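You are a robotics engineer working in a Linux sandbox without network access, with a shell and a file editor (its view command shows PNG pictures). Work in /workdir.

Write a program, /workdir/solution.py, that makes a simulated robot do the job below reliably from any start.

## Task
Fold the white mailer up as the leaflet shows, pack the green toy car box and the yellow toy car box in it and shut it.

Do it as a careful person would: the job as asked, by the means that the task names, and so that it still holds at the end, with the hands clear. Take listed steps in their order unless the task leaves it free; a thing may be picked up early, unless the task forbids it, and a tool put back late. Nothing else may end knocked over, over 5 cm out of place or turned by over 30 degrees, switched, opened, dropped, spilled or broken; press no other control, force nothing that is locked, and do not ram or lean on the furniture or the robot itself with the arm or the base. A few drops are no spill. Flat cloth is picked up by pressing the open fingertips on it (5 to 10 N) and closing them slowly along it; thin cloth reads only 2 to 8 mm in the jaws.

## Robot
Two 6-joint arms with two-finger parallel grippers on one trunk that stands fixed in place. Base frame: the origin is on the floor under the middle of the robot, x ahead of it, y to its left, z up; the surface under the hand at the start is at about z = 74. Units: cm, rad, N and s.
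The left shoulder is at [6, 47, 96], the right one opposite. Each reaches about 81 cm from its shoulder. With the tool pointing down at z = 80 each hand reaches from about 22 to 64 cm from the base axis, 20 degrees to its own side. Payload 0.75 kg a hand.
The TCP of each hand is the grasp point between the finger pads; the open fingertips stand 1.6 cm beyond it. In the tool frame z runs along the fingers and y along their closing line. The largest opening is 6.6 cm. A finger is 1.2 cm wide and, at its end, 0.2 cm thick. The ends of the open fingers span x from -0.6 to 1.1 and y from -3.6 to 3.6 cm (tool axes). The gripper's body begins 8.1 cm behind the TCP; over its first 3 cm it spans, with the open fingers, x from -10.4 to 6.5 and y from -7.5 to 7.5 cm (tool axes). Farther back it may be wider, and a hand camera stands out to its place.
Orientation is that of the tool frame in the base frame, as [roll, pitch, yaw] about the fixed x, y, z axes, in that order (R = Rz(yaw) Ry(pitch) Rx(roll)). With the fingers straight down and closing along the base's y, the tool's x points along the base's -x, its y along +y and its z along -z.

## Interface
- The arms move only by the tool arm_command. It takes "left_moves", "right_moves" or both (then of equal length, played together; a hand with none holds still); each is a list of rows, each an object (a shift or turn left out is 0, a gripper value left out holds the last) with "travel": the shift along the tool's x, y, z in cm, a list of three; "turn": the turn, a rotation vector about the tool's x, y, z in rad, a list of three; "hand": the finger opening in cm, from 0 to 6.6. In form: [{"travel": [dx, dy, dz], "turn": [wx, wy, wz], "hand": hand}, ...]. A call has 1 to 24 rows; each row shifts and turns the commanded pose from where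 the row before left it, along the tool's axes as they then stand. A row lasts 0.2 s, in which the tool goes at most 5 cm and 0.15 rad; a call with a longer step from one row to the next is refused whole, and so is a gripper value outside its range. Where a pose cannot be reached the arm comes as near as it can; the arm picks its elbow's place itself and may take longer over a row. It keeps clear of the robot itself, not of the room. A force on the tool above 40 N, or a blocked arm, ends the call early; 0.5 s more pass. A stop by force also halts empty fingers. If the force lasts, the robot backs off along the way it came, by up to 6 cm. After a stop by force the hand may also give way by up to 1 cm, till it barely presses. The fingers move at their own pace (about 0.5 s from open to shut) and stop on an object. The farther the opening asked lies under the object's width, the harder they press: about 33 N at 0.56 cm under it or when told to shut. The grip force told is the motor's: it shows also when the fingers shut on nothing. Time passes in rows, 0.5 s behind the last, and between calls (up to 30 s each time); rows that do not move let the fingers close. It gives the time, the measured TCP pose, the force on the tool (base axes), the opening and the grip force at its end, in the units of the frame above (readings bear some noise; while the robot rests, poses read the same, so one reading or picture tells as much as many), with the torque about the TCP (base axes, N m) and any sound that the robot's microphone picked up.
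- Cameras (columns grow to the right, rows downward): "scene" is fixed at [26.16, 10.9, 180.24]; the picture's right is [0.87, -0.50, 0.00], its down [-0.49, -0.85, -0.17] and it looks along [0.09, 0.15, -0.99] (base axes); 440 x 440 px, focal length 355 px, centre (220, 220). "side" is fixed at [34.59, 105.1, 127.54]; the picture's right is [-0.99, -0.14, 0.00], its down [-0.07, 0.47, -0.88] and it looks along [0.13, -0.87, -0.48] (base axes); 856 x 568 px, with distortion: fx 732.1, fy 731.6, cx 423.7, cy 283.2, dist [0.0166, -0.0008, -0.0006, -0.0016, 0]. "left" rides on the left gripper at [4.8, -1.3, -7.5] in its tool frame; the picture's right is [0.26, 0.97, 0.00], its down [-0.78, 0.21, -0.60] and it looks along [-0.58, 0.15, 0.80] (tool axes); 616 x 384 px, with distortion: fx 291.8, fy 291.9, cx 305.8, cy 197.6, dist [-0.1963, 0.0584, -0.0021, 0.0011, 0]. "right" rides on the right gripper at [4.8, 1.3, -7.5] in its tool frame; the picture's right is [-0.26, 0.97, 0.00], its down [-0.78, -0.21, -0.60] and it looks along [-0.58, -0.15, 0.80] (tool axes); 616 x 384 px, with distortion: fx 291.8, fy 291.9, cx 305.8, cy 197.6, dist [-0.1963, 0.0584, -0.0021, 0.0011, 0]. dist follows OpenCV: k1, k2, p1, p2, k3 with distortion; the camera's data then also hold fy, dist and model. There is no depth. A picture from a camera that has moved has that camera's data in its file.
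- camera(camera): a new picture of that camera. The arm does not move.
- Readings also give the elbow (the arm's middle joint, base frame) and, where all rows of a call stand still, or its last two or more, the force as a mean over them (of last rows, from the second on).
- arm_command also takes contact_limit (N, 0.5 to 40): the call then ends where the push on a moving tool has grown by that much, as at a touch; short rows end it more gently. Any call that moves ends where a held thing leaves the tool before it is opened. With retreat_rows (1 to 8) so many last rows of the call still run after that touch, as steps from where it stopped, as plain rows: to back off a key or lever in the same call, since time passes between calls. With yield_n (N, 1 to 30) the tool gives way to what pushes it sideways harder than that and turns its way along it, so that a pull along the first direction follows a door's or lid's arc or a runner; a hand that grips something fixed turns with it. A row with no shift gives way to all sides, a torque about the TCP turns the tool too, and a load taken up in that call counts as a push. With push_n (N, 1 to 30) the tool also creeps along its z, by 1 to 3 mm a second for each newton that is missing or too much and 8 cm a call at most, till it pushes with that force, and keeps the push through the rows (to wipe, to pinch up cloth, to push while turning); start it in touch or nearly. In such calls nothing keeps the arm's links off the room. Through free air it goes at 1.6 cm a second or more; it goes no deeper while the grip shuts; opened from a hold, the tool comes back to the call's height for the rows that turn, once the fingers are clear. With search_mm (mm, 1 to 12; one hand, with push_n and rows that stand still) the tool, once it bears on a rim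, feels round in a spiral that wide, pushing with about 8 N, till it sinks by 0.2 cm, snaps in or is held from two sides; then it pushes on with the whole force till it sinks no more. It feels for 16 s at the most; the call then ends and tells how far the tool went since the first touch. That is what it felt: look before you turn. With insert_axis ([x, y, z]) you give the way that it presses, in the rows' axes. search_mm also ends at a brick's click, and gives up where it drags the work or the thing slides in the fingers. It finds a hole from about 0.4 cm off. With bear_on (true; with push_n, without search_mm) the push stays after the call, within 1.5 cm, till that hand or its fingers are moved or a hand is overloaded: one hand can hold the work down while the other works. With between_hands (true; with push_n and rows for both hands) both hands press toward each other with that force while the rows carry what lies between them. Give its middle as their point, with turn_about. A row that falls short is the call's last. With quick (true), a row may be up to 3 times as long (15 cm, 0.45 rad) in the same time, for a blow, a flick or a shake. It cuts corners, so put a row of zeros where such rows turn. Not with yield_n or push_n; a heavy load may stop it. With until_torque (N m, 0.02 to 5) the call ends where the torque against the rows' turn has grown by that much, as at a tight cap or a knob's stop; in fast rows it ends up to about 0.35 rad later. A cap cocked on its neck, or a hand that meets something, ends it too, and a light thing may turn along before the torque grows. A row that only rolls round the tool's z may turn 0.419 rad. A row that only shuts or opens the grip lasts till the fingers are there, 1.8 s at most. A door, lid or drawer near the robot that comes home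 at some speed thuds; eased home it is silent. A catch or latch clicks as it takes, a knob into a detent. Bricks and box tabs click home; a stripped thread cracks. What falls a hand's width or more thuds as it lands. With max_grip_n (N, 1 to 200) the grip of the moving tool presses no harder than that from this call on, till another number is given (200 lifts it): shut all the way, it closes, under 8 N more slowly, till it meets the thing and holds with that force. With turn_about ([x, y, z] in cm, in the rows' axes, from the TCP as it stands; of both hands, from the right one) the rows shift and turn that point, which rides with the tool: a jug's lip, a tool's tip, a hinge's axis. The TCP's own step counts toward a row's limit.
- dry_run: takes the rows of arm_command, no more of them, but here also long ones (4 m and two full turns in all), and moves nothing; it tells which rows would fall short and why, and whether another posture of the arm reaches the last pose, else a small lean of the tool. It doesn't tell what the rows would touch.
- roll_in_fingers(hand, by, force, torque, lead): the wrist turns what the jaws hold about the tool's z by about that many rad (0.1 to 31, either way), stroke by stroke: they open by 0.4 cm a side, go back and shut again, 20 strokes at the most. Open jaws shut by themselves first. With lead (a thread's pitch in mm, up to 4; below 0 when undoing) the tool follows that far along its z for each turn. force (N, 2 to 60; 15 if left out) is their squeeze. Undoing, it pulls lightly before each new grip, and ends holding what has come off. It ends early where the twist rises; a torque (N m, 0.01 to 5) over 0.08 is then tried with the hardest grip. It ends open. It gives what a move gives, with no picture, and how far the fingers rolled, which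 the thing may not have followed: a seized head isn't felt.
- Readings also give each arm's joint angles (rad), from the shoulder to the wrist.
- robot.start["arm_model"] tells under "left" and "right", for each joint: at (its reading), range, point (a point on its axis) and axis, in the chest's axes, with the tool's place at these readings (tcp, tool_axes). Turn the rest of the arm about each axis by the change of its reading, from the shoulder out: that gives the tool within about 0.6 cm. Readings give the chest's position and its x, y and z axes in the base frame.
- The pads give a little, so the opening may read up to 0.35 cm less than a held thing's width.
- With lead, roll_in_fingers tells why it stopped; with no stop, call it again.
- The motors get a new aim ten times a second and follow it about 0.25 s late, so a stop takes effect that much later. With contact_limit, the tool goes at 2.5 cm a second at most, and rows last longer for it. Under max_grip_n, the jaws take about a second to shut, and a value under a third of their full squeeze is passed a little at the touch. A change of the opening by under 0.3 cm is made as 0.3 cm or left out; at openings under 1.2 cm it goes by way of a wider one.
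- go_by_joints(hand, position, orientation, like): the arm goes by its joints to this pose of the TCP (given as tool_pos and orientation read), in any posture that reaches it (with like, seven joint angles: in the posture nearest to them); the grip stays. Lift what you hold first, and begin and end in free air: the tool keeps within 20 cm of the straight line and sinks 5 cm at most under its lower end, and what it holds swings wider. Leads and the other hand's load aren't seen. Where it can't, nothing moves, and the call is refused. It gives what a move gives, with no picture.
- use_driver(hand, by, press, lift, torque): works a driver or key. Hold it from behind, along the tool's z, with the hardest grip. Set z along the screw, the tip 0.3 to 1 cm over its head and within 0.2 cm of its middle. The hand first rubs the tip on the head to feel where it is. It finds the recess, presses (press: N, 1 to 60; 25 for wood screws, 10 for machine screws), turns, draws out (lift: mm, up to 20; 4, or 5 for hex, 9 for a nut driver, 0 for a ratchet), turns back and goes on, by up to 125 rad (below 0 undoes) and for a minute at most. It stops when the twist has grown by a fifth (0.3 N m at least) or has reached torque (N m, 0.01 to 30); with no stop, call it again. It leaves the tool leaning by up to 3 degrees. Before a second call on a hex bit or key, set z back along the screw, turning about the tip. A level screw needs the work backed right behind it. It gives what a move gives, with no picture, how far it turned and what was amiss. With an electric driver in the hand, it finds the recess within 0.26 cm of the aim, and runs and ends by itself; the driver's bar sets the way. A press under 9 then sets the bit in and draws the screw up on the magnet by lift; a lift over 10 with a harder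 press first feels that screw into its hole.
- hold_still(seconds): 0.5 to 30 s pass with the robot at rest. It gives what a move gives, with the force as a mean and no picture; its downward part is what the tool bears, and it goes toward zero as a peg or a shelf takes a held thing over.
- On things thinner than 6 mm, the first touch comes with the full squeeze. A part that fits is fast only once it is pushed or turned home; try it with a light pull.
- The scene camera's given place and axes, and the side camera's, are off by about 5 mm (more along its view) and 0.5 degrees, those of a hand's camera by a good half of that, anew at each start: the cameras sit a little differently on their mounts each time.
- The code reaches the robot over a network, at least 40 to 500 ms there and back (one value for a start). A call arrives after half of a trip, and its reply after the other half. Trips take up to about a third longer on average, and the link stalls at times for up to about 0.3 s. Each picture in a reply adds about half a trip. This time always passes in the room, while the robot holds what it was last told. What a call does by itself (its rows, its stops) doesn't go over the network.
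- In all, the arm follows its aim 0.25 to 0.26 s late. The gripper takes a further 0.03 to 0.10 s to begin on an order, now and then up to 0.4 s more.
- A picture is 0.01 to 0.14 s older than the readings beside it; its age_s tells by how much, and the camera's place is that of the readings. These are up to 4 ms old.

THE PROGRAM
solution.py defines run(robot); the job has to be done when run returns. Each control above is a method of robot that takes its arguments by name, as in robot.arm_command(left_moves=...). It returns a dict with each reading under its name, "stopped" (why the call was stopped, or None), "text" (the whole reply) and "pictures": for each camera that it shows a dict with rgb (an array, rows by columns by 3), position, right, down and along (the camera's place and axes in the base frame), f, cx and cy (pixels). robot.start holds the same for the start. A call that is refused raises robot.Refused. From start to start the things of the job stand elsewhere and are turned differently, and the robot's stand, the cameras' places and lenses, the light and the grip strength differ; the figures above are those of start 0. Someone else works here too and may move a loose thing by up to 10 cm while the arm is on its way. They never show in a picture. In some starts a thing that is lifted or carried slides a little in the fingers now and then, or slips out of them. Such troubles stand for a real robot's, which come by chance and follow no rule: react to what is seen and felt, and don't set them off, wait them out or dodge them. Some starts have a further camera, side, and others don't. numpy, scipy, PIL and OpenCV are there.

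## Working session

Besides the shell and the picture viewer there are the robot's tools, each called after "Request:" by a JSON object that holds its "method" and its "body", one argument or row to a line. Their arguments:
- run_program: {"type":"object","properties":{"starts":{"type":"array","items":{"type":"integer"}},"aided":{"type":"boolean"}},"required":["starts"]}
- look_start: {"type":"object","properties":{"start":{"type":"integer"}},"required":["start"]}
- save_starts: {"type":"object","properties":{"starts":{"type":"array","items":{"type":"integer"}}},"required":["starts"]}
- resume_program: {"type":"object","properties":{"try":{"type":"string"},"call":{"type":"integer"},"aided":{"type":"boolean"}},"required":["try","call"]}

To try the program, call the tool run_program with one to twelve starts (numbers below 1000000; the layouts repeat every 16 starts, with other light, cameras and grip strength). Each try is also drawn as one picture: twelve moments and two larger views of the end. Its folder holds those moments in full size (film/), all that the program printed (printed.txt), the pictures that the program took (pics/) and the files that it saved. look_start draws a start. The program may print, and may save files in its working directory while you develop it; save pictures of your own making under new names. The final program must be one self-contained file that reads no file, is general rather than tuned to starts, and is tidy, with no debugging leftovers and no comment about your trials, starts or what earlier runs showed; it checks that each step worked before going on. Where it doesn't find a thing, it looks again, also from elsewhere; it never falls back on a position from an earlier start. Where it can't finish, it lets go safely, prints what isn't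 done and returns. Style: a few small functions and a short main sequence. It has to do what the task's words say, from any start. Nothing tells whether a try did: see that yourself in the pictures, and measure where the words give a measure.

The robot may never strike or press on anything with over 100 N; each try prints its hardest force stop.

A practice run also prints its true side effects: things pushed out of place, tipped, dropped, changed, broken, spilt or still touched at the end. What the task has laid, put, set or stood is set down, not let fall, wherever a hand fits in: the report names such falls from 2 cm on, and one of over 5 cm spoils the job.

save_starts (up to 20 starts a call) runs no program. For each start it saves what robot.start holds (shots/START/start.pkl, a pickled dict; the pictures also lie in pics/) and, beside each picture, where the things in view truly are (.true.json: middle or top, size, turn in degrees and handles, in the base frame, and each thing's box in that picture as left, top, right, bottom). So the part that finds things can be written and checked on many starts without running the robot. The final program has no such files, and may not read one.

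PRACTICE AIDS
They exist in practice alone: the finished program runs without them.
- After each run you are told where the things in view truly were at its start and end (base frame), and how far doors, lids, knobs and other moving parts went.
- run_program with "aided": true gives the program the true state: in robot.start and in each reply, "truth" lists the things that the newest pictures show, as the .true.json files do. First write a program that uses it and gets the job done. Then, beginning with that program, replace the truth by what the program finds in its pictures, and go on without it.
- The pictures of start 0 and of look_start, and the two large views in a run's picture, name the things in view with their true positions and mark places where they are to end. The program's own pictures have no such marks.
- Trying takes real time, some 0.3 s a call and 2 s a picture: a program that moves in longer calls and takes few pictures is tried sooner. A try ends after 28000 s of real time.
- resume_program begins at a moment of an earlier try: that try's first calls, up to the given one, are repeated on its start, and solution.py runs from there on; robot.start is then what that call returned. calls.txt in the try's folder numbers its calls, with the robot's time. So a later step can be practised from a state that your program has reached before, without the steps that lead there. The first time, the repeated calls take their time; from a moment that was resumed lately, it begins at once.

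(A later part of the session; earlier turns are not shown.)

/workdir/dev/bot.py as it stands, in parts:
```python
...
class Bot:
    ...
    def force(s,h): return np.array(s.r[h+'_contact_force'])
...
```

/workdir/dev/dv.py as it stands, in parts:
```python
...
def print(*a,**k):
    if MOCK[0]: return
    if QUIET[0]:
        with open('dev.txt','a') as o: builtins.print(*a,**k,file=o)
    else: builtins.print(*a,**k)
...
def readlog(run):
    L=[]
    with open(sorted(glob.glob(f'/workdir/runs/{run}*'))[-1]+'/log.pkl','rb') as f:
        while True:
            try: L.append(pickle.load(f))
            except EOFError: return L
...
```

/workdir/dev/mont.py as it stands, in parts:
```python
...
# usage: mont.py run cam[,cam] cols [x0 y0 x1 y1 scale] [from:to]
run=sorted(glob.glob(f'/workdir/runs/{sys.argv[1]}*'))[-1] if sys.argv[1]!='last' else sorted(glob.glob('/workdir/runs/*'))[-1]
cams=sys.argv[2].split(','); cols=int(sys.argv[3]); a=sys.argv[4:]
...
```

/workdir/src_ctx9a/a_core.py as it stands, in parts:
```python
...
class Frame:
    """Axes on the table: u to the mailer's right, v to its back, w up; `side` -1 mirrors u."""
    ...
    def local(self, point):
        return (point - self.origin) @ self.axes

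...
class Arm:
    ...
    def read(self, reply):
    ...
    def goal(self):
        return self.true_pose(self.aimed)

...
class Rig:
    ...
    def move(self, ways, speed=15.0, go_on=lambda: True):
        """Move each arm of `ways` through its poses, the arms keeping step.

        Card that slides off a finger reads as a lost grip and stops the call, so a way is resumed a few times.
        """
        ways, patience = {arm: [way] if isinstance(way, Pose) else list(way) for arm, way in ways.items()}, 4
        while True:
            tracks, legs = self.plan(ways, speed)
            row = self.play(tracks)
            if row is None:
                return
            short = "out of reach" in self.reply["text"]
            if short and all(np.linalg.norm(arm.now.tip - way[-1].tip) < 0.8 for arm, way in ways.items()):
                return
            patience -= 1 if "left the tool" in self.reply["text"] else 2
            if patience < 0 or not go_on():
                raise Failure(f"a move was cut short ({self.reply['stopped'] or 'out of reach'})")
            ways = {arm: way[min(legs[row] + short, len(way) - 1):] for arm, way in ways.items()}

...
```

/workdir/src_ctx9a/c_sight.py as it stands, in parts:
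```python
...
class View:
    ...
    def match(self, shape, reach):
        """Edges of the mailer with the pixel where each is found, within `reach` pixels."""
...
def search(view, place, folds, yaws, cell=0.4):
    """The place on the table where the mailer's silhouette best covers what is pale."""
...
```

Request:
{"method": "run_program", "body": {
  "starts": [1,2,4,5,6,8],
  "aided": true
}}

```text
start 1: the program ran to its end; ended at 1217 s after 573 calls; force stops 2, the hardest at 41 N; side effects: none; picture: runs/055_start1/film.png
truly, at the start (base frame, cm): white mailer middle [35.4, 20.0, 74.1], turned -120.0 degrees; green toy car box middle [44.7, 44.7, 74.9], turned 2.0 degrees; white mailer inside top [35.7, 19.8, 74.3], turned -120.0 degrees; yellow toy car box middle [40.4, -9.4, 74.9], turned -13.0 degrees; white mailer right inner wall middle [26.0, 3.9, 74.1], turned to 0.0 degrees (shut 90.0, open 0.0); white mailer right wall top middle [27.7, 6.8, 74.1], turned to 0.0 degrees (shut 90.0, open 0.0); white mailer right outer wall middle [29.4, 9.7, 74.1], turned to -0.0 degrees (shut 90.0, open 0.0); white mailer right back ear middle [37.1, 6.5, 74.1], turned to 0.0 degrees (shut 90.0, open 0.0); white mailer right front ear middle [22.7, 14.8, 74.1], turned to -0.0 degrees (shut 90.0, open 0.0); white mailer right lid wing middle [44.9, 3.0, 74.1], turned to 0.0 degrees (shut 90.0, open 0.0); white mailer left front ear middle [33.6, 33.6, 74.1], turned to -0.0 degrees (shut 90.0, open 0.0); white mailer back wall middle [42.7, 15.8, 74.1], turned to -0.0 degrees (shut 90.0, open 0.0); white mailer front wall middle [28.1, 24.3, 74.1], turned to 0.0 degrees (shut 90.0, open 0.0); white mailer left outer wall middle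 [41.4, 30.3, 74.1], turned to -0.0 degrees (shut 90.0, open 0.0); white mailer left wall top middle [43.1, 33.2, 74.1], turned to 0.0 degrees (shut 90.0, open 0.0); white mailer lid middle [49.8, 11.6, 74.1], turned to -0.0 degrees (shut 90.0, open 0.0)
truly, at the end (base frame, cm): white mailer middle [36.4, 3.7, 74.1], turned -91.0 degrees; green toy car box middle [44.7, 44.7, 74.9], turned 2.0 degrees; white mailer inside top [36.8, 3.7, 74.3], turned -91.0 degrees; yellow toy car box middle [50.5, -25.4, 74.9], turned -11.0 degrees; white mailer right lid wing middle [43.2, -6.3, 85.4], turned to 0.0 degrees (shut 90.0, open 0.0); white mailer left lid wing middle [43.5, 13.5, 85.4], turned to 0.0 degrees (shut 90.0, open 0.0); white mailer right wall top middle [36.3, -8.8, 79.3], turned to 51.6 degrees (shut 90.0, open 0.0); white mailer right inner wall middle [36.3, -6.1, 81.2], turned to 44.3 degrees (shut 90.0, open 0.0); white mailer left inner wall middle [36.7, 22.3, 74.3], turned to 0.5 degrees (shut 90.0, open 0.0); white mailer right outer wall middle [36.3, -7.0, 76.6], turned to 52.4 degrees (shut 90.0, open 0.0); white mailer left wall top middle [36.6, 19.0, 74.2], turned to 0.5 degrees (shut 90.0, open 0.0); white mailer right back ear middle [39.8, -4.9, 77.4], turned to 89.3 degrees (shut 90.0, open 0.0); white mailer right front ear middle [33.0, -4.9, 77.3], turned to 87.6 degrees (shut 90.0, open 0.0); white mailer tuck flap middle [44.3, 3.6, 93.3], turned to 0.9 degrees (shut 90.0, open 0.0); white mailer left back ear middle [40.0, 12.1, 77.4], turned to 91.9 degrees (shut 90.0, open 0.0); white mailer left outer wall middle [36.6, 15.6, 74.2], turned to 0.5 degrees (shut 90.0, open 0.0)
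truly, parts that move: white mailer right inner wall turns from 90 (shut) to 0 (open) degrees: 0 at the start, -0.1 to 110.6 on the way, 44.3 at the end; white mailer right wall top turns from 90 (shut) to 0 (open) degrees: 0 at the start, 0 to 91.9 on the way, 51.6 at the end; white mailer right outer wall turns from 90 (shut) to 0 (open) degrees: -0 at the start, -0.1 to 94 on the way, 52.4 at the end; white mailer right back ear turns from 90 (shut) to 0 (open) degrees: 0 at the start, -48.5 to 172 on the way, 89.3 at the end; white mailer right front ear turns from 90 (shut) to 0 (open) degrees: -0 at the start, -75.8 to 172 on the way, 87.6 at the end; white mailer right lid wing turns from 90 (shut) to 0 (open) degrees: 0 at the start, 0 to 0.1 on the way, 0 at the end; white mailer left front ear turns from 90 (shut) to 0 (open) degrees: -0 at the start, -75.8 to 172 on the way, 92.7 at the end; white mailer back wall turns from 90 (shut) to 0 (open) degrees: -0 at the start, -0 to 135.4 on the way, 81.8 at the end
FAILED rside no success in 4 attempts

start 2: the program ran to its end; ended at 1593 s after 647 calls; force stops 1, the hardest at 40 N; side effects: none; picture: runs/055_start2/film.png
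truly, at the start (base frame, cm): white mailer middle [37.0, 20.6, 74.1], turned -117.0 degrees; green toy car box middle [27.5, 44.4, 74.9], turned 25.0 degrees; white mailer inside top [37.3, 20.4, 74.3], turned -117.0 degrees; yellow toy car box middle [40.1, -10.9, 74.9], turned -9.0 degrees; white mailer right inner wall middle [28.7, 4.0, 74.1], turned to 0.0 degrees (shut 90.0, open 0.0); white mailer right wall top middle [30.2, 6.9, 74.1], turned to 0.0 degrees (shut 90.0, open 0.0); white mailer right outer wall middle [31.7, 10.0, 74.1], turned to -0.0 degrees (shut 90.0, open 0.0); white mailer right back ear middle [39.6, 7.2, 74.1], turned to 0.0 degrees (shut 90.0, open 0.0); white mailer right front ear middle [24.7, 14.6, 74.1], turned to -0.0 degrees (shut 90.0, open 0.0); white mailer right lid wing middle [47.6, 4.2, 74.1], turned to 0.0 degrees (shut 90.0, open 0.0); white mailer back wall middle [44.6, 16.8, 74.1], turned to -0.0 degrees (shut 90.0, open 0.0); white mailer front wall middle [29.4, 24.4, 74.1], turned to 0.0 degrees (shut 90.0, open 0.0); white mailer left inner wall middle [45.3, 37.3, 74.1], turned to 0.0 degrees (shut 90.0, open 0.0); white mailer lid middle [52.0, 13.1, 74.1], turned to -0.0 degrees (shut 90.0, open 0.0); white mailer left front ear middle [34.4, 34.0, 74.1], turned to -0.0 degrees (shut 90.0, open 0.0); white mailer left wall top middle [43.8, 34.3, 74.1], turned to 0.0 degrees (shut 90.0, open 0.0)
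truly, at the end (base frame, cm): white mailer middle [37.0, 1.4, 74.1], turned -90.0 degrees; green toy car box middle [37.4, 4.7, 75.2], turned 180.0 degrees; white mailer inside top [37.4, 1.4, 74.3], turned -90.0 degrees; yellow toy car box middle [37.1, -1.3, 75.2], turned -1.0 degrees; white mailer right wall top middle [37.0, -7.1, 80.2], turned to 93.3 degrees (shut 90.0, open 0.0); white mailer right outer wall middle [37.0, -7.5, 77.2], turned to 89.6 degrees (shut 90.0, open 0.0); white mailer right inner wall middle [37.0, -6.8, 77.2], turned to 86.0 degrees (shut 90.0, open 0.0); white mailer right lid wing middle [37.1, -6.3, 77.8], turned to 91.0 degrees (shut 90.0, open 0.0); white mailer right front ear middle [34.0, -7.1, 77.1], turned to 89.5 degrees (shut 90.0, open 0.0); white mailer right back ear middle [40.0, -7.1, 77.0], turned to 89.5 degrees (shut 90.0, open 0.0); white mailer left wall top middle [37.0, 9.9, 80.2], turned to 93.0 degrees (shut 90.0, open 0.0); white mailer left outer wall middle [37.0, 10.2, 77.2], turned to 89.6 degrees (shut 90.0, open 0.0); white mailer left back ear middle [40.0, 9.9, 77.0], turned to 89.5 degrees (shut 90.0, open 0.0); white mailer left inner wall middle [37.0, 9.5, 77.2], turned to 86.3 degrees (shut 90.0, open 0.0); white mailer left lid wing middle [37.1, 9.1, 77.8], turned to 89.0 degrees (shut 90.0, open 0.0); white mailer left front ear middle [33.9, 9.9, 77.1], turned to 89.5 degrees (shut 90.0, open 0.0)
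truly, parts that move: white mailer right inner wall turns from 90 (shut) to 0 (open) degrees: 0 at the start, -0.1 to 101.6 on the way, 86 at the end; white mailer right wall top turns from 90 (shut) to 0 (open) degrees: 0 at the start, 0 to 98.5 on the way, 93.3 at the end; white mailer right outer wall turns from 90 (shut) to 0 (open) degrees: -0 at the start, -0.2 to 91.1 on the way, 89.6 at the end; white mailer right back ear turns from 90 (shut) to 0 (open) degrees: 0 at the start, -47.3 to 172 on the way, 89.5 at the end; white mailer right front ear turns from 90 (shut) to 0 (open) degrees: -0 at the start, -75 to 172 on the way, 89.5 at the end; white mailer right lid wing turns from 90 (shut) to 0 (open) degrees: 0 at the start, 0 to 170.8 on the way, 91 at the end; white mailer back wall turns from 90 (shut) to 0 (open) degrees: -0 at the start, -0 to 133.6 on the way, 91.2 at the end; white mailer front wall turns from 90 (shut) to 0 (open) degrees: 0 at the start, 0 to 160.2 on the way, 89.2 at the end

start 4: the program ran to its end; ended at 1505 s after 710 calls; force stops 0; side effects: none; picture: runs/055_start4/film.png
truly, at the start (base frame, cm): white mailer middle [35.4, 21.0, 74.1], turned -115.0 degrees; green toy car box middle [31.1, 41.2, 74.9], turned 5.0 degrees; white mailer inside top [35.8, 20.8, 74.3], turned -115.0 degrees; yellow toy car box middle [46.2, -3.8, 74.9], turned 6.0 degrees; oak stave middle [42.1, -51.9, 79.8], turned 0.0 degrees; oak stave middle [37.9, -51.9, 79.8], turned 0.0 degrees; oak stave middle [46.3, -51.9, 79.8], turned 0.0 degrees; oak stave middle [33.7, -51.9, 79.8], turned 0.0 degrees; oak stave middle [29.5, -51.9, 79.8], turned 0.0 degrees; stave rest middle [40.0, -51.9, 75.3],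 turned 0.0 degrees; press plunger middle [48.5, -40.7, 78.7], turned -90.0 degrees; basket hoop middle [33.5, -38.5, 74.8], turned -90.0 degrees; white mailer left front ear middle [32.6, 34.4, 74.1], turned to -0.0 degrees (shut 90.0, open 0.0); white mailer left wall top middle [42.0, 34.8, 74.1], turned to 0.0 degrees (shut 90.0, open 0.0); white mailer left outer wall middle [40.6, 31.7, 74.1], turned to -0.0 degrees (shut 90.0, open 0.0); white mailer left inner wall middle [43.4, 37.8, 74.1], turned to 0.0 degrees (shut 90.0, open 0.0)
truly, at the end (base frame, cm): white mailer middle [36.1, 3.4, 74.1], turned -91.0 degrees; green toy car box middle [36.7, 6.5, 75.2], turned 178.0 degrees; white mailer inside top [36.5, 3.4, 74.3], turned -91.0 degrees; yellow toy car box middle [36.7, 1.2, 75.2], turned 0.0 degrees; white mailer right wall top middle [35.9, -5.1, 80.3], turned to 84.7 degrees (shut 90.0, open 0.0); white mailer right outer wall middle [35.9, -5.4, 77.2], turned to 89.6 degrees (shut 90.0, open 0.0); white mailer right back ear middle [38.9, -5.1, 77.0], turned to 89.5 degrees (shut 90.0, open 0.0); white mailer right inner wall middle [35.9, -4.7, 77.3], turned to 94.6 degrees (shut 90.0, open 0.0); white mailer right lid wing middle [36.0, -4.3, 77.8], turned to 89.0 degrees (shut 90.0, open 0.0); white mailer left wall top middle [36.2, 12.0, 80.3], turned to 88.6 degrees (shut 90.0, open 0.0); white mailer left outer wall middle [36.2, 12.3, 77.2], turned to 89.5 degrees (shut 90.0, open 0.0); white mailer left back ear middle [39.2, 11.9, 77.0], turned to 89.5 degrees (shut 90.0, open 0.0); white mailer left inner wall middle [36.2, 11.6, 77.3], turned to 90.8 degrees (shut 90.0, open 0.0); white mailer left lid wing middle [36.3, 11.2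, 77.8], turned to 89.4 degrees (shut 90.0, open 0.0); white mailer left front ear middle [33.1, 12.0, 77.1], turned to 89.5 degrees (shut 90.0, open 0.0); white mailer lid middle [36.1, 3.4, 80.0], turned to 91.5 degrees (shut 90.0, open 0.0)
truly, parts that move: white mailer left front ear turns from 90 (shut) to 0 (open) degrees: -0 at the start, -74.2 to 172 on the way, 89.5 at the end; white mailer left wall top turns from 90 (shut) to 0 (open) degrees: 0 at the start, 0 to 98.7 on the way, 88.6 at the end; white mailer left outer wall turns from 90 (shut) to 0 (open) degrees: -0 at the start, -0.1 to 90.5 on the way, 89.5 at the end; white mailer left inner wall turns from 90 (shut) to 0 (open) degrees: 0 at the start, 0 to 109.5 on the way, 90.8 at the end; white mailer left back ear turns from 90 (shut) to 0 (open) degrees: 0 at the start, -13.2 to 167.6 on the way, 89.5 at the end; white mailer left lid wing turns from 90 (shut) to 0 (open) degrees: 0 at the start, 0 to 168.7 on the way, 89.4 at the end; white mailer back wall turns from 90 (shut) to 0 (open) degrees: -0 at the start, -0 to 143.1 on the way, 91 at the end; white mailer front wall turns from 90 (shut) to 0 (open) degrees: 0 at the start, 0 to 159.6 on the way, 89.3 at the end

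start 5: the program ran to its end; ended at 955 s after 422 calls; force stops 0; side effects: none; picture: runs/055_start5/film.png
truly, at the start (base frame, cm): white mailer middle [39.1, 21.1, 74.1], turned -56.0 degrees; green toy car box middle [35.3, 50.5, 74.9], turned -26.0 degrees; white mailer inside top [39.4, 21.3, 74.3], turned -56.0 degrees; yellow toy car box middle [39.3, -11.0, 74.9], turned -13.0 degrees; white mailer right front ear middle [38.3, 7.4, 74.1], turned to -0.0 degrees (shut 90.0, open 0.0); white mailer front wall middle [32.2, 16.4, 74.1], turned to 0.0 degrees (shut 90.0, open 0.0); white mailer left inner wall middle [28.7, 36.5, 74.1], turned to 0.0 degrees (shut 90.0, open 0.0); white mailer left wall top middle [30.5, 33.8, 74.1], turned to 0.0 degrees (shut 90.0, open 0.0); white mailer left back ear middle [39.9, 34.8, 74.1], turned to 0.0 degrees (shut 90.0, open 0.0); white mailer left outer wall middle [32.4, 31.0, 74.1], turned to -0.0 degrees (shut 90.0, open 0.0); white mailer right outer wall middle [45.8, 11.3, 74.1], turned to -0.0 degrees (shut 90.0, open 0.0); white mailer left lid wing middle [47.4, 38.8, 74.1], turned to 0.0 degrees (shut 90.0, open 0.0); white mailer right wall top middle [47.7, 8.5, 74.1], turned to 0.0 degrees (shut 90.0, open 0.0); white mailer left front ear middle [26.1, 25.4, 74.1], turned to -0.0 degrees (shut 90.0, open 0.0); white mailer right inner wall middle [49.6, 5.7, 74.1], turned to 0.0 degrees (shut 90.0, open 0.0); white mailer back wall middle [46.1, 25.9, 74.1], turned to -0.0 degrees (shut 90.0, open 0.0)
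truly, at the end (base frame, cm): white mailer middle [38.8, 5.5, 74.1], turned -91.0 degrees; green toy car box middle [35.3, 50.5, 74.9], turned -26.0 degrees; white mailer inside top [39.2, 5.5, 74.3], turned -91.0 degrees; yellow toy car box middle [50.9, -24.3, 74.9], turned -9.0 degrees; white mailer left lid wing middle [49.1, 15.3, 84.5], turned to 0.0 degrees (shut 90.0, open 0.0); white mailer right lid wing middle [48.9, -4.6, 84.5], turned to -0.7 degrees (shut 90.0, open 0.0); white mailer left inner wall middle [38.9, 24.1, 74.2], turned to 0.0 degrees (shut 90.0, open 0.0); white mailer right inner wall middle [38.6, -13.2, 74.2], turned to -0.0 degrees (shut 90.0, open 0.0); white mailer left wall top middle [38.9, 20.7, 74.2], turned to 0.7 degrees (shut 90.0, open 0.0); white mailer right wall top middle [38.6, -9.8, 74.2], turned to 0.4 degrees (shut 90.0, open 0.0); white mailer left back ear middle [43.3, 13.7, 77.8], turned to 94.2 degrees (shut 90.0, open 0.0); white mailer right back ear middle [43.2, -2.9, 77.8], turned to 94.3 degrees (shut 90.0, open 0.0); white mailer right front ear middle [35.3, -2.9, 77.3], turned to 93.3 degrees (shut 90.0, open 0.0); white mailer left outer wall middle [38.9, 17.4, 74.2], turned to 0.0 degrees (shut 90.0, open 0.0); white mailer right outer wall middle [38.7, -6.4, 74.2], turned to 0.0 degrees (shut 90.0, open 0.0); white mailer left front ear middle [30.9, 14.7, 76.8], turned to -74.2 degrees (shut 90.0, open 0.0)
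truly, parts that move: white mailer right front ear turns from 90 (shut) to 0 (open) degrees: -0 at the start, -74.1 to 172 on the way, 93.3 at the end; white mailer front wall turns from 90 (shut) to 0 (open) degrees: 0 at the start, 0 to 159.5 on the way, 83.6 at the end; white mailer left inner wall turns from 90 (shut) to 0 (open) degrees: 0 at the start, 0 to 0 on the way, 0 at the end; white mailer left wall top turns from 90 (shut) to 0 (open) degrees: 0 at the start, 0 to 1.8 on the way, 0.7 at the end; white mailer left back ear turns from 90 (shut) to 0 (open) degrees: 0 at the start, -19 to 172 on the way, 94.2 at the end; white mailer left outer wall turns from 90 (shut) to 0 (open) degrees: -0 at the start, -1.5 to 2.2 on the way, 0 at the end; white mailer right outer wall turns from 90 (shut) to 0 (open) degrees: -0 at the start, -0 to 0.7 on the way, 0 at the end; white mailer left lid wing turns from 90 (shut) to 0 (open) degrees: 0 at the start, 0 to 0.1 on the way, 0 at the end
FAILED lears no success in 4 attempts

start 6: the program ran to its end; ended at 1262 s after 545 calls; force stops 3, the hardest at 40 N; side effects: none; picture: runs/055_start6/film.png
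truly, at the start (base frame, cm): white mailer middle [34.3, 20.4, 74.1], turned -60.0 degrees; green toy car box middle [36.7, 48.3, 74.9], turned -34.0 degrees; white mailer inside top [34.7, 20.6, 74.3], turned -60.0 degrees; yellow toy car box middle [32.1, -6.8, 74.9], turned -37.0 degrees; white mailer right front ear middle [32.4, 6.9, 74.1], turned to -0.0 degrees (shut 90.0, open 0.0); white mailer right outer wall middle [40.2, 10.1, 74.1], turned to -0.0 degrees (shut 90.0, open 0.0); white mailer front wall middle [27.0, 16.3, 74.1], turned to 0.0 degrees (shut 90.0, open 0.0); white mailer right wall top middle [41.8, 7.1, 74.1], turned to 0.0 degrees (shut 90.0, open 0.0); white mailer right inner wall middle [43.5, 4.2, 74.1], turned to 0.0 degrees (shut 90.0, open 0.0); white mailer right back ear middle [46.9, 15.1, 74.1], turned to 0.0 degrees (shut 90.0, open 0.0); white mailer left front ear middle [21.7, 25.8, 74.1], turned to -0.0 degrees (shut 90.0, open 0.0); white mailer left back ear middle [36.2, 34.0, 74.1], turned to 0.0 degrees (shut 90.0, open 0.0); white mailer left lid wing middle [44.0, 37.4, 74.1], turned to 0.0 degrees (shut 90.0, open 0.0); white mailer back wall middle [41.7, 24.6, 74.1], turned to -0.0 degrees (shut 90.0, open 0.0); white mailer left inner wall middle [25.1, 36.6, 74.1], turned to 0.0 degrees (shut 90.0, open 0.0); white mailer left wall top middle [26.8, 33.7, 74.1], turned to 0.0 degrees (shut 90.0, open 0.0)
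truly, at the end (base frame, cm): white mailer middle [38.0, 1.7, 74.1], turned -91.0 degrees; green toy car box middle [36.7, 48.3, 74.9], turned -34.0 degrees; white mailer inside top [38.4, 1.7, 74.3], turned -91.0 degrees; yellow toy car box middle [50.6, -25.9, 74.9], turned -10.0 degrees; white mailer right lid wing middle [44.8, -8.5, 85.4], turned to -0.1 degrees (shut 90.0, open 0.0); white mailer right wall top middle [37.6, -10.8, 79.3], turned to 51.3 degrees (shut 90.0, open 0.0); white mailer right inner wall middle [37.7, -7.8, 80.2], turned to 65.2 degrees (shut 90.0, open 0.0); white mailer left lid wing middle [45.1, 11.4, 85.4], turned to 4.6 degrees (shut 90.0, open 0.0); white mailer right outer wall middle [37.7, -9.0, 76.6], turned to 52.2 degrees (shut 90.0, open 0.0); white mailer right back ear middle [41.3, -7.0, 77.4], turned to 88.7 degrees (shut 90.0, open 0.0); white mailer right front ear middle [34.5, -6.8, 77.2], turned to 89.2 degrees (shut 90.0, open 0.0); white mailer left inner wall middle [38.4, 20.3, 74.2], turned to -0.2 degrees (shut 90.0, open 0.0); white mailer tuck flap middle [46.1, 1.5, 93.2], turned to 0.8 degrees (shut 90.0, open 0.0); white mailer left wall top middle [38.4, 16.9, 74.2], turned to 0.4 degrees (shut 90.0, open 0.0); white mailer lid middle [45.0, 1.5, 85.4], turned to 1.4 degrees (shut 90.0, open 0.0); basket hoop middle [33.5, -38.5, 74.8], turned -90.0 degrees
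truly, parts that move: white mailer right front ear turns from 90 (shut) to 0 (open) degrees: -0 at the start, -70.3 to 172 on the way, 89.2 at the end; white mailer right outer wall turns from 90 (shut) to 0 (open) degrees: -0 at the start, -0 to 92.8 on the way, 52.2 at the end; white mailer front wall turns from 90 (shut) to 0 (open) degrees: 0 at the start, 0 to 158.1 on the way, 86.3 at the end; white mailer right wall top turns from 90 (shut) to 0 (open) degrees: 0 at the start, 0 to 96.3 on the way, 51.3 at the end; white mailer right inner wall turns from 90 (shut) to 0 (open) degrees: 0 at the start, 0 to 110.5 on the way, 65.2 at the end; white mailer right back ear turns from 90 (shut) to 0 (open) degrees: 0 at the start, -47.6 to 172 on the way, 88.7 at the end; white mailer left front ear turns from 90 (shut) to 0 (open) degrees: -0 at the start, -70.3 to 172 on the way, 93.2 at the end; white mailer left back ear turns from 90 (shut) to 0 (open) degrees: 0 at the start, -18.9 to 154.1 on the way, 82.7 at the end
FAILED rside no success in 4 attempts

start 8: the program ran to its end; ended at 1628 s after 730 calls; force stops 0; side effects: none; picture: runs/055_start8/film.png
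truly, at the start (base frame, cm): white mailer middle [38.4, 18.1, 74.1], turned -68.0 degrees; green toy car box middle [29.3, 42.7, 74.9], turned 19.0 degrees; white mailer inside top [38.8, 18.3, 74.3], turned -68.0 degrees; yellow toy car box middle [33.1, -3.0, 74.9], turned -9.0 degrees; white mailer right front ear middle [34.9, 4.9, 74.1], turned to -0.0 degrees (shut 90.0, open 0.0); white mailer right wall top middle [44.2, 4.0, 74.1], turned to 0.0 degrees (shut 90.0, open 0.0); white mailer right outer wall middle [42.9, 7.1, 74.1], turned to -0.0 degrees (shut 90.0, open 0.0); white mailer right inner wall middle [45.5, 0.9, 74.1], turned to 0.0 degrees (shut 90.0, open 0.0); white mailer front wall middle [30.6, 15.0, 74.1], turned to 0.0 degrees (shut 90.0, open 0.0); white mailer right back ear middle [50.2, 11.2, 74.1], turned to 0.0 degrees (shut 90.0, open 0.0); white mailer back wall middle [46.3, 21.4, 74.1], turned to -0.0 degrees (shut 90.0, open 0.0); white mailer left inner wall middle [31.4, 35.4, 74.1], turned to 0.0 degrees (shut 90.0, open 0.0); white mailer left front ear middle [26.6, 25.1, 74.1], turned to -0.0 degrees (shut 90.0, open 0.0); white mailer left wall top middle [32.6, 32.3, 74.1], turned to 0.0 degrees (shut 90.0, open 0.0); white mailer right lid wing middle [57.7, 15.3, 74.1], turned to 0.0 degrees (shut 90.0, open 0.0); white mailer left outer wall middle [33.9, 29.2, 74.1], turned to -0.0 degrees (shut 90.0, open 0.0)
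truly, at the end (base frame, cm): white mailer middle [31.4, 1.3, 74.1], turned -89.0 degrees; green toy car box middle [32.2, 4.0, 75.2], turned -179.0 degrees; white mailer inside top [31.8, 1.3, 74.3], turned -89.0 degrees; yellow toy car box middle [32.3, -1.5, 75.2], turned -178.0 degrees; white mailer right lid wing middle [31.2, -6.5, 81.5], turned to 88.1 degrees (shut 90.0, open 0.0); white mailer right wall top middle [31.6, -7.2, 80.2], turned to 90.6 degrees (shut 90.0, open 0.0); white mailer right back ear middle [34.5, -7.1, 77.0], turned to 89.5 degrees (shut 90.0, open 0.0); white mailer right outer wall middle [31.6, -7.5, 77.2], turned to 89.6 degrees (shut 90.0, open 0.0); white mailer right inner wall middle [31.6, -6.8, 77.2], turned to 88.7 degrees (shut 90.0, open 0.0); white mailer right front ear middle [28.6, -7.3, 77.0], turned to 89.5 degrees (shut 90.0, open 0.0); white mailer lid middle [32.4, 1.3, 83.3], turned to 53.6 degrees (shut 90.0, open 0.0); white mailer left lid wing middle [30.8, 9.1, 81.5], turned to 88.1 degrees (shut 90.0, open 0.0); white mailer left wall top middle [31.1, 9.8, 80.3], turned to 80.9 degrees (shut 90.0, open 0.0); white mailer tuck flap middle [25.5, 1.2, 85.8], turned to 45.0 degrees (shut 90.0, open 0.0); basket hoop middle [33.5, -38.5, 74.8], turned -90.0 degrees; white mailer left back ear middle [34.1, 9.9, 77.0], turned to 89.5 degrees (shut 90.0, open 0.0)
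truly, parts that move: white mailer right front ear turns from 90 (shut) to 0 (open) degrees: -0 at the start, -73.6 to 172 on the way, 89.5 at the end; white mailer right wall top turns from 90 (shut) to 0 (open) degrees: 0 at the start, 0 to 94.6 on the way, 90.6 at the end; white mailer right outer wall turns from 90 (shut) to 0 (open) degrees: -0 at the start, -0 to 93.2 on the way, 89.6 at the end; white mailer right inner wall turns from 90 (shut) to 0 (open) degrees: 0 at the start, -0.1 to 109.4 on the way, 88.7 at the end; white mailer front wall turns from 90 (shut) to 0 (open) degrees: 0 at the start, 0 to 159.3 on the way, 90.7 at the end; white mailer right back ear turns from 90 (shut) to 0 (open) degrees: 0 at the start, -47.2 to 172 on the way, 89.5 at the end; white mailer back wall turns from 90 (shut) to 0 (open) degrees: -0 at the start, -0 to 139.9 on the way, 91.1 at the end; white mailer left inner wall turns from 90 (shut) to 0 (open) degrees: 0 at the start, 0 to 109.1 on the way, 98.3 at the end
FAILED shut no success in 4 attempts
```

```bash
cd /workdir; cat > dev/summ.py <<'E'
"""compact summary of runs: summ.py NNN[_startK] [from-mark]"""
import sys,glob,re
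for d in sorted(glob.glob(f'/workdir/runs/{sys.argv[1]}'+('' if '_' in sys.argv[1] else '*'))):
    o=[]; on=len(sys.argv)<3
    for l in open(d+'/dev.txt'):
        l=l.strip()
        if l.startswith('MARK') and not on: on=l.split()[1]==sys.argv[2]
        if not on: continue
        if l.startswith('MARK'): o.append('<%s %s>'%tuple(l.split()[1:]))
        elif 'FLICK' in l: o.append('flick %s%s/%s'%tuple(l.split()[2:5]))
        elif 'SEEN' in l:
            t=re.sub(r'\s+',' ',l.split('SEEN')[1]).strip().replace('[ ','[').replace('. ',' ').replace(' ]',']')
            o.append(re.sub(r' [lr](be|fe)(89|90)\S*| [lr]ow90\S*','',t))
        elif re.match(r'\d+ \w+_side ',l): o.append(l.split()[1][:-5]+str([round(x) for x in eval(re.findall(r'\[[^\]]*\]',l)[-1])]).replace(' ',''))
        elif 'left the tool' in l: o.append('s')
        elif '>>' in l:
            n,_,s,t=l.split(' ',3); t=t.replace('the force on the tool passed its limit at','force').replace('out of reach, approached as far as the arm can','OOR')
            o.append('k%d'%t.count('click') if t.startswith("['heard: click") else f"\n  !{n} {s.split('>')[-2 if 'against' in s else -1]} {t[2:52]}\n ")
        elif 'BACKOFF' in l: o.append('B'+l.split()[0]+' '+l.split('>')[-1].split()[-1]+'\n ')
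        else: o.append('\n  '+l.split(': ')[-1][:90])
    print(d.split('/')[-1],re.sub(r'\n +\n','\n',' '.join(o)))
E
python3 dev/summ.py 055 survey2
```

```text
055_start1 <survey2 124> flick fw0/0 [37.4 5.1 -89] [0.6 0 -0.3] flick fw12/0 [38.2 4.6 -87] lfe-36 fw84 rfe-36 <front 189> flick rbe16/0 
  !237 fold_back_wall:151 stopped in row 3 (left hand): force 41 N (the read
  [38.5 4.5 -87] [0.5 0.1 -0.2] lbe-6+6 bw81 rbe-6+6 <back 251> [38.7 4.4 -87] [0.5 0.1 -0.1] bw68 rbe92 rfe95 <rears 286> [38.9 4.7 -88] [0.6 0.2 0.7] lfe93 lbe92 fw70 bw71 <lears 322> [39.1 4.8 -88] fw84 <walls 350> flick riw5/5 raise[25,10,8,84,71] roll[94,53,18,84,71] s close[90,69,111,81,87] press[51,48,63,84,87] [36.5 4.7 -90] [0.6 0.5 0.2] bw82 riw63 rwt48+12 row51-6 roll[84,67,42,84,92] 
  the lid is not between the jaws B448 take_lid:198
  [31.5 1.9 -90] [0.9 0.3 0.7] bw76 rwt51+9 rfe87 row53-10 [36.1 4.2 -90] [0.6 0.5 0.7] roll[89,74,29,84,91] 
  the lid is not between the jaws B498 take_lid:198
  [35.7 4.5 -87] [0.6 0.3 0.1] riw36-6 rwt52-22 [37.7 4.7 -90] roll[88,78,27,84,91] 
  !551 close_side:259 stopped in row 10 (right hand): force 40 N (the re
  the inner wall did not come against the outer wall B558 close_side:264
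  [36.4 3.7 -91] [0.6 0.4 0.5] riw44-14 rwt52-22 
  FAILED rside no success in 4 attempts B569 BACKOFF
 
055_start2 <survey2 116> flick fw4/0 [37.2 4.9 -91] fw4 flick fw19/0 [37.6 4.5 -90] [0.5 0.6 0.4] lfe-38+35 fw87 rfe-38 <front 180> flick rbe20/0 [38.4 4.3 -91] [0.5 0.5 -0.2] lbe-8+8 bw81 rbe-8+8 <back 242> [39 4.5 -91] fw80 bw66 rfe98 <rears 277> [39.2 4.6 -91] [0.4 0.5 0.4] lfe95 lbe93 fw71 bw70 <lears 312> [39.5 4.8 -92] [0.4 0.6 0] fw88 <walls 337> flick riw5/5 raise[26,10,8,88,70] roll[91,62,19,88,70] s s s k2 close[90,80,100,88,90] press[90,93,86,88,89] [37 4.5 -91] [0.5 0.6 0.7] bw89 riw86 rwt93 <rside 407> flick liw8/8 raise[0,10,10,88,89] roll[90,62,19,88,89] s k2 close[90,80,100,86,89] press[90,93,86,89,89] [37.1 4.2 -90] [0.4 0.7 -0.2] lwt93 liw86 <lside 479> [37 4.4 -92] <green 512> [37 4.4 -92] <yellow 541> [37.3 4.6 -90] [0.4 0.7 0] lwg88 <lwing 571> [37.6 1.6 -90] [0.4 0.6 -0.2] rwg91 <rwing 601> [37 1.4 -90] [0.5 0.7 0.3] l91-5 t1+60 <shut 647>
055_start4 <survey2 138> flick fw15/0 [38.1 5.2 -90] lfe-36+29 fw85 rfe-36 <front 171> flick rbe20/0 [38.6 5 -92] bw77 rbe-6+6 <back 230> [38.6 5 -92] bw62 fw80 rbe92 rfe96 <rears 266> [38.7 4.9 -92] lbe91 lfe94 bw68 fw66 <lears 301> [38.7 4.9 -93] fw85 <walls 328> flick riw5/6 raise[23,13,9,85,68] roll[93,63,18,85,68] s s s close[90,79,101,82,88] k2 press[90,85,95,88,88] [37.4 5.4 -91] bw89 riw95-5 rwt85+5 <rside 401> flick liw6/6 raise[0,10,8,88,89] roll[90,66,17,88,89] s s s s close[90,74,106,86,89] k2 press[90,89,91,89,89] [37.3 5.6 -89] liw91 lwt89 <lside 473> [37.3 5.5 -89] <green 507> [37.4 5.6 -89] <yellow 543> [37.5 5.2 -89] lwg90 l-1+5 <lwing 573> [38.3 2.5 -90] l-1+6 rwg89 <rwing 603> s [37.4 3 -88] l91-68 t1+105 [36.8 3.1 -89] l92-70 t1+107 [36.1 3.4 -91] l92-5 t1+105 <shut 710>
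055_start5 <survey2 143> flick fw17/0 [37.8 4.8 -86] lfe-37+33 fw85 rfe-37 <front 176> flick rbe16/0 [38 4.5 -87] lbe-7+7 bw79 rbe-8+8 <back 235> [38.1 4.4 -87] bw59 fw80 rfe94 rbe95 <rears 269> 
  !281 fold_ear:170 left hand OOR: row 3 (row 3: the arm would meet th
  [40 3 -109.] bw63 lfe-74+74 fw86 [39.2 5.6 -94] [39.3 5.7 -94] lbe94 lfe-74+67 [38.4 5 -90] [38.6 5.2 -90] lfe-74+68 [38.8 5.5 -91] lfe-74+68 
  FAILED lears no success in 4 attempts B418 BACKOFF
 
055_start6 <survey2 141> flick fw15/0 [37.6 3.7 -88] [0.2 0.7 0.9] rfe-36+34 fw85-13 lfe-36+34 <front 175> flick rbe17/0 [38.2 3.5 -88] [0.2 0.7 0.3] lbe-7+7 bw80 rbe-9+9 fw85-14 <back 236> [38.4 3.1 -88] [0.3 0.7 0.4] bw64 rbe94 rfe94 fw80 <rears 271> [38.9 2.9 -92] [0.3 0.8 1.2] lwg4 lbe83 bw70 fw74 lfe94 <lears 307> [38.9 2.9 -92] [0.3 0.7 1.1] fw87 <walls 334> flick riw5/5 raise[24,10,9,86,70] roll[93,56,18,85,70] s s close[90,70,110,82,88] press[50,48,65,84,87] [36.9 4.8 -89] [0.3 0.6 0.7] bw81 rbe85+5 riw65-5 rwt48+12 row50-5 roll[70,57,58,87,88] 
  !433 close_side:259 stopped in row 9 (right hand): force 40 N (the rea
  !434 close_side:259 stopped in row 11 (right hand): force 40 N (the re
  the inner wall did not come against the outer wall B441 close_side:264
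  [37.1 5.1 -89] [0.3 0.6 1.5] riw65-5 rwt46+14 row52-8 roll[74,63,50,86,92] 
  the lid is not between the jaws B471 take_lid:198
  [36.2 4.6 -86] [0.3 0.7 1.4] rbe94 riw55+5 rwt53+7 row52-7 rfe86 [37.9 4.3 -91] [0.3 0.7 0.8] roll[74,58,56,86,91] 
  !523 close_side:259 stopped in row 11 (right hand): force 40 N (the re
  the inner wall did not come against the outer wall B530 close_side:264
  [38 1.7 -91] [0.3 0.7 0.6] riw65-5 rwt51+9 row52-8 
  FAILED rside no success in 4 attempts B541 BACKOFF
 
055_start8 <survey2 115> flick fw15/0 [37.7 4.1 -87] lfe-36+35 fw85-13 rfe-36+35 <front 148> flick rbe18/0 [38 3.7 -89] lbe-8+8 bw80 rbe-10+10 <back 207> [38.3 3.5 -88] bw63 fw80 rfe96 rbe93 <rears 242> [38.5 5 -89] [38.6 5.1 -89] lbe93 bw69 lfe94 fw70 <lears 293> [38.6 5.2 -89] fw86 <walls 323> flick riw4/6 raise[24,12,8,86,69] roll[93,55,16,84,69] s s k2 close[90,80,100,83,89] press[90,91,89,88,89] [38.3 5.7 -89] bw89 riw89 rwt91 <rside 393> flick liw6/8 raise[0,10,7,88,90] roll[90,62,16,88,90] s s s k2 close[90,81,100,86,89] press[90,81,98,89,90] [37.7 5.1 -90] lwt81+9 liw98-8 <lside 466> [37.7 5.1 -90] <green 497> [37.7 5.1 -90] [37.7 5.1 -90] <yellow 534> [37.7 4.9 -90] lwg88 <lwing 564> [38 2.2 -90] rwg88 <rwing 594> [38 1.9 -87] l49 t50-14 [35.6 1.8 -91] l53 t50-7 [33.1 2.1 -90] [31.4 1.3 -89] 
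  FAILED shut no success in 4 attempts B726 BACKOFF
 
```

```bash
cd /workdir; cat > dev/tr.py <<'E'
"""trace of tips in the TRUE mailer frame if known: tr.py run from to [pattern]"""
import sys; sys.path.insert(0,'/workdir/dev')
from dv import *
a=sys.argv; start=re.search(r'start(\d+)',sorted(glob.glob(f'/workdir/runs/{a[1]}*'))[0])[1]
st=pickle.load(open(glob.glob(f'/workdir/runs/*_start{start}/state/*.pkl')[0],'rb'))
A={h:Arm(h,st['start']) for h in('left','right')}; f=lambda p,d=1:' '.join(f'{x:.{d}f}' for x in p)
for l in readlog(a[1]):
    if l['kind']!='arm_command' or not int(a[2])<=l['n']<=int(a[3]) or len(a)>4 and not re.search(a[4],l['site']): continue
    o=''; F=Frame(*l['place'])
    for h,m in A.items():
        m.read(l['r']); m.offset,m.aimed,_=l['arms'][h]
        if h+'_moves' in l['kw']:
            p=m.now; e=(p.tip-m.goal.tip)@F.axes; z=p.R[:,2]@F.axes
            o+=f" |{h[0]}{len(l['kw'][h+'_moves'])} {f(F.local(p.tip))} L{np.degrees(np.arctan2(-z[0],-z[2])):.0f} w{m.width:.2f} g{m.squeeze:.0f} F {f(m.force@F.axes,0)}"+(f" err {f(e)}" if np.abs(e).max()>.35 else '')
    print(l['n'],l['site'].split('>')[-2 if 'against' in l['site'] else -1].split(':')[-1],o,'STOP'*bool(l['r']['stopped']),l['r'].get('heard') or '')
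E
sed -i "s#with open(sorted(glob.glob(f'/workdir/runs/{run}\*'))\[-1\]+#with open(sorted(glob.glob(f'/workdir/runs/{run}*'))[0]+#" dev/dv.py
for s in 1 6; do echo start $s; python3 dev/tr.py 055_start$s 330 410 'close_side|press_side'; done; echo 4;  python3 dev/tr.py 055_start4 330 400 'close_side'; echo 8;  python3 dev/tr.py 055_start8 330 400 'close_side'
```

```text
start 1
387 259  |r12 6.8 -1.3 1.6 L2 w3.89 g0 F 7 -4 2  
388 261  |r1 7.1 -1.2 1.7 L-1 w3.41 g1 F 6 -5 2  
389 261  |r1 7.3 -1.1 1.8 L-3 w2.84 g0 F 6 -5 1  
390 261  |r1 7.6 -1.2 1.8 L-2 w2.29 g5 F -10 5 -4  
391 261  |r1 7.9 -1.2 1.9 L-0 w1.61 g5 F -0 -1 1 STOP 
392 261  |r1 7.9 -1.1 1.8 L0 w1.65 g5 F -5 3 7  
393 261  |r1 8.1 -1.5 1.8 L2 w1.36 g5 F -8 5 -3 err -0.3 -0.4 0.1  
394 262  |r1 8.1 -1.5 1.8 L3 w1.36 g3 F -5 3 -2 err -0.3 -0.4 0.1  
395 268  |r3 8.1 -1.6 1.0 L3 w1.41 g6 F -0 0 14 err 0.0 -0.5 -0.3  
396 268  |r2 8.1 -1.5 0.7 L1 w1.36 g5 F 4 -2 14 err 0.0 -0.4 -0.3  
397 268  |r2 8.1 -1.5 0.7 L-3 w1.41 g5 F 10 -4 23 err 0.0 -0.4 0.1  
398 269  |r4 8.2 -1.6 0.7 L1 w0.90 g8 F -6 5 -5 err 0.2 -0.5 -0.6  
400 277  |r1 8.2 -1.5 0.8 L1 w2.82 g1 F -5 4 -4 err 0.2 -0.4 -0.5  
401 278  |r5 7.7 -2.4 7.6 L2 w2.79 g0 F 1 -0 -3 err -0.4 -0.4 -0.2  
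402 279  |r2 7.7 -2.4 7.1 L2 w0.40 g0 F -3 2 5 err -0.4 -0.4 -0.2  
403 283  |r1 8.3 -2.1 7.1 L1 w0.40 g0 F -6 3 -3  
404 283  |r1 8.1 -1.9 7.4 L3 w0.40 g0 F -7 5 -2  
405 283  |r1 8.0 -1.9 7.3 L2 w0.40 g0 F 7 -4 1  
406 284  |r6 7.6 -1.8 7.0 L3 w0.44 g2 F -2 2 23 err -0.5 0.2 0.6  
407 285  |r7 7.9 -2.0 7.6 L2 w0.40 g0 F -2 1 -2  
408 283  |r1 8.2 -2.1 7.2 L2 w0.40 g0 F -6 5 -1  
409 283  |r1 8.1 -2.1 7.3 L2 w0.40 g0 F 7 -5 1  
410 284  |r7 7.6 -1.8 6.9 L3 w0.46 g2 F -2 1 24 err -0.5 0.2 0.6  
start 6
369 259  |r12 6.9 -1.4 1.4 L2 w3.93 g1 F 5 -3 3  
370 261  |r1 7.1 -1.2 1.6 L-1 w3.45 g1 F 5 -3 3  
371 261  |r1 7.5 -1.2 1.5 L-3 w2.78 g1 F 6 -4 3  
372 261  |r1 7.7 -1.3 1.5 L-1 w2.12 g4 F 1 -1 -1 STOP 
373 261  |r1 7.7 -1.2 1.6 L-2 w2.12 g5 F 0 -2 1  
374 261  |r1 8.2 -1.4 1.4 L-0 w1.73 g0 F -0 -1 0 STOP 
375 261  |r1 8.1 -1.3 1.5 L0 w1.72 g0 F -0 0 -4  
376 261  |r1 8.0 -1.5 1.6 L2 w1.34 g2 F -9 4 -4 err -0.3 -0.4 0.0  
377 262  |r1 8.1 -1.5 1.6 L2 w1.05 g5 F -8 3 -0 err -0.3 -0.4 -0.0  
378 268  |r3 8.1 -1.5 0.9 L3 w1.10 g7 F -0 -0 14 err 0.0 -0.4 -0.4  
379 268  |r2 8.1 -1.5 0.6 L1 w1.07 g6 F 6 -1 16 err 0.0 -0.4 -0.4  
380 268  |r2 8.1 -1.5 0.6 L-3 w1.09 g7 F 9 -4 24 err 0.0 -0.4 0.0  
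381 269  |r4 8.3 -1.7 0.7 L2 w0.91 g6 F -8 4 -6 err 0.2 -0.6 -0.6  
383 277  |r1 8.4 -1.7 0.7 L2 w2.82 g0 F -3 2 -3 err 0.3 -0.6 -0.6  
384 278  |r5 7.7 -2.4 7.8 L2 w2.81 g0 F 1 0 -3 err -0.4 -0.4 0.0  
385 279  |r2 7.9 -2.4 7.2 L2 w0.42 g0 F -1 1 3 err -0.2 -0.4 -0.1  
386 283  |r1 8.2 -1.9 7.3 L2 w0.42 g0 F 5 -3 1  
387 283  |r1 8.1 -1.9 7.4 L2 w0.42 g0 F -0 1 1  
388 283  |r1 8.1 -2.1 7.2 L2 w0.42 g0 F 6 -3 1  
389 284  |r6 7.7 -2.1 6.9 L3 w0.48 g1 F 4 0 22 err -0.4 -0.1 0.5  
390 285  |r7 7.9 -2.1 7.2 L2 w0.42 g0 F -0 -0 -4  
391 283  |r1 8.2 -2.1 7.3 L2 w0.42 g0 F -8 4 -2  
392 283  |r1 8.1 -1.9 7.3 L2 w0.42 g0 F 7 -4 1  
393 283  |r1 8.3 -2.0 7.1 L2 w0.43 g0 F -7 3 -1  
394 284  |r7 7.9 -2.0 6.8 L3 w0.47 g2 F -2 4 24 err -0.2 -0.0 0.4  
395 285  |r7 8.2 -2.0 7.2 L2 w0.42 g0 F -0 1 -3  
396 283  |r1 8.0 -1.9 7.5 L2 w0.42 g0 F 4 -3 -1  
397 283  |r1 8.3 -2.0 7.1 L2 w0.42 g0 F -1 1 2  
398 283  |r1 8.1 -2.0 7.4 L2 w0.42 g0 F 6 -3 1  
399 284  |r8 7.7 -2.0 6.8 L3 w0.49 g2 F -3 4 29 err -0.5 0.0 0.4  
400 285  |r8 8.0 -2.1 7.4 L2 w0.42 g0 F -0 1 -4  
401 288  |r7 17.2 -3.3 9.9 L2 w0.00 g26 F -6 2 -1  
4
366 259  |r12 6.7 -1.6 1.7 L3 w3.92 g0 F 7 -3 5 err -0.3 -0.5 0.0  
367 261  |r1 7.0 -1.3 1.8 L-0 w3.37 g0 F 6 -3 4  
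368 261  |r1 7.1 -1.2 1.9 L-2 w2.74 g3 F -1 -0 2 err -0.5 -0.1 0.4 STOP 
369 261  |r2 7.2 -1.2 1.9 L-2 w2.70 g2 F 0 -1 5 err -0.4 -0.1 0.4  
370 261  |r1 7.7 -1.1 1.9 L-1 w2.26 g1 F -3 1 -1 err -0.2 -0.0 0.4  
371 261  |r1 7.8 -1.3 1.9 L1 w1.59 g5 F -1 0 -0 STOP 
372 261  |r2 7.8 -1.2 1.9 L0 w1.59 g5 F 7 -4 5 err -0.4 -0.1 0.3  
373 261  |r1 8.1 -1.2 1.8 L2 w1.37 g1 F 4 -2 1 STOP 
374 261  |r1 8.3 -1.4 1.5 L2 w1.41 g2 F -6 1 3  
375 262  |r1 8.3 -1.5 1.5 L2 w0.89 g11 F -5 1 4 err -0.0 -0.4 -0.2  
376 268  |r3 8.3 -1.5 1.4 L3 w0.89 g11 F -7 3 11 err 0.0 -0.4 0.1  
377 268  |r2 8.3 -1.5 1.2 L1 w0.89 g11 F 4 -2 22 err -0.0 -0.4 0.2  
378 268  |r2 8.3 -1.5 1.1 L-3 w0.93 g12 F 6 -3 27 err 0.0 -0.4 0.5  
379 269  |r4 8.5 -1.6 1.1 L2 w0.89 g11 F -9 3 -1 err 0.2 -0.5 -0.2  
8
361 259  |r12 6.6 -1.6 1.6 L3 w3.94 g1 F 5 -4 2 err -0.4 -0.5 -0.1  
362 261  |r1 6.9 -1.4 1.7 L-0 w3.33 g1 F 5 -4 3 err -0.4 -0.3 0.1  
363 261  |r1 7.2 -1.3 1.8 L-2 w2.66 g3 F 5 -4 3 err -0.4 -0.2 0.3  
364 261  |r1 7.5 -1.4 1.8 L-1 w2.27 g4 F -10 5 -2 err -0.4 -0.3 0.3  
365 261  |r1 7.7 -1.4 1.9 L1 w1.63 g2 F 1 -0 1 err -0.4 -0.3 0.3 STOP 
366 261  |r2 7.8 -1.3 1.9 L1 w1.63 g2 F 1 -3 3  
367 261  |r1 8.3 -1.4 1.8 L2 w1.28 g0 F 1 -1 -0 STOP 
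368 261  |r1 8.3 -1.3 1.5 L2 w1.28 g0 F 6 -4 4  
369 262  |r1 8.2 -1.3 1.5 L2 w0.99 g11 F 5 -4 3  
370 268  |r3 8.2 -1.3 1.3 L3 w0.93 g10 F -4 2 18  click, click
371 269  |r2 8.2 -1.3 1.3 L2 w0.90 g8 F 9 -5 10  
```

```bash
cd /workdir; python3 dev/tr.py 055_start6 412 436 | cut -c1-170; ls runs/055_start6/film | head -20; ls runs/055_start6/pics | grep png | tail -32 | tr '\n' ' '
```

```text
413 51  |l17 -8.9 -2.9 9.0 L-20 w0.00 g26 F -5 -4 1  
414 35  |l10 -1.5 -1.4 9.0 L-20 w0.00 g25 F -6 -4 -0  
416 35  |l3 -1.6 -1.4 1.1 L-20 w0.00 g26 F 0 1 3  
417 36  |l5 -1.8 -1.5 0.5 L-20 w0.00 g26 F -1 0 28  
418 248  |r20 22.9 -2.6 2.0 L40 w0.00 g26 F -2 1 3  
419 251  |l16 -1.8 -1.5 0.5 L-20 w0.00 g26 F -3 -1 24 |r16 8.8 -2.6 7.5 L36 w3.29 g0 F 5 -5 6 err -0.4 -0.2 0.7  
420 252  |l4 -1.8 -1.5 0.5 L-20 w0.00 g26 F -2 -0 25 |r4 7.0 -2.6 7.5 L41 w2.76 g0 F 6 -5 13 err -1.0 -0.2 1.4  
422 43  |l4 -1.8 -1.5 0.5 L-20 w0.00 g26 F -9 -6 14  
423 46  |l7 -13.9 -1.4 9.9 L-19 w0.00 g26 F 4 5 -1  
424 194  |l2 -14.0 -1.5 16.0 L-20 w0.00 g26 F -1 -1 -5  
425 194  |l9 -21.7 -0.6 14.0 L-19 w0.00 g25 F 4 5 -1  
426 194  |l24 -21.7 -1.3 13.4 L-33 w6.60 g0 F 1 2 2  
427 194  |l14 -21.8 -0.6 13.8 L-41 w6.60 g0 F 0 2 1  
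428 194  |l16 -13.1 7.7 18.6 L-42 w6.60 g0 F -3 -7 0  
429 194  |l1 -12.9 7.8 18.9 L-42 w6.60 g0 F -2 -1 -1  
430 195  |l12 -1.4 7.3 15.1 L-42 w1.51 g0 F -4 -5 0  
431 196  |l1 -1.3 7.1 15.2 L-42 w0.22 g33 F -5 -6 3  
432 200  |l3 -1.5 5.9 15.3 L-42 w0.18 g33 F 5 7 3  
433 259  |r12 5.1 -2.0 7.6 L28 w4.13 g0 F -4 2 2 err -1.9 -0.9 5.9 STOP 
434 259  |r12 4.5 -1.6 7.3 L19 w4.13 g0 F -3 2 2 err -2.5 -0.5 5.6 STOP 
435 259  |r11 3.1 -1.6 6.4 L10 w4.00 g0 F 4 -8 27 err -3.9 -0.5 4.7  
436 261  |r1 3.4 -1.5 6.1 L7 w3.28 g0 F -0 -4 24 err -3.9 -0.4 4.6  
00_0s.png
01_65s.png
02_131s.png
03_262s.png
04_400s.png
05_545s.png
06_685s.png
07_808s.png
08_1009s.png
09_1114s.png
10_1169s.png
11_1262s.png
351_scene.png 371_scene.png 372_left.png 373_right.png 377_scene.png 389_right.png 393_right.png 397_right.png 423_right.png 444_right.png 452_scene.png 453_left.png 454_right.png 457_scene.png 463_right.png 493_scene.png 494_left.png 495_right.png 498_scene.png 504_right.png 524_scene.png 525_left.png 526_right.png 532_scene.png 544_scene.png 545_left.png 546_right.png 549_scene.png 555_right.png 584_scene.png 585_left.png 586_right.png 
```

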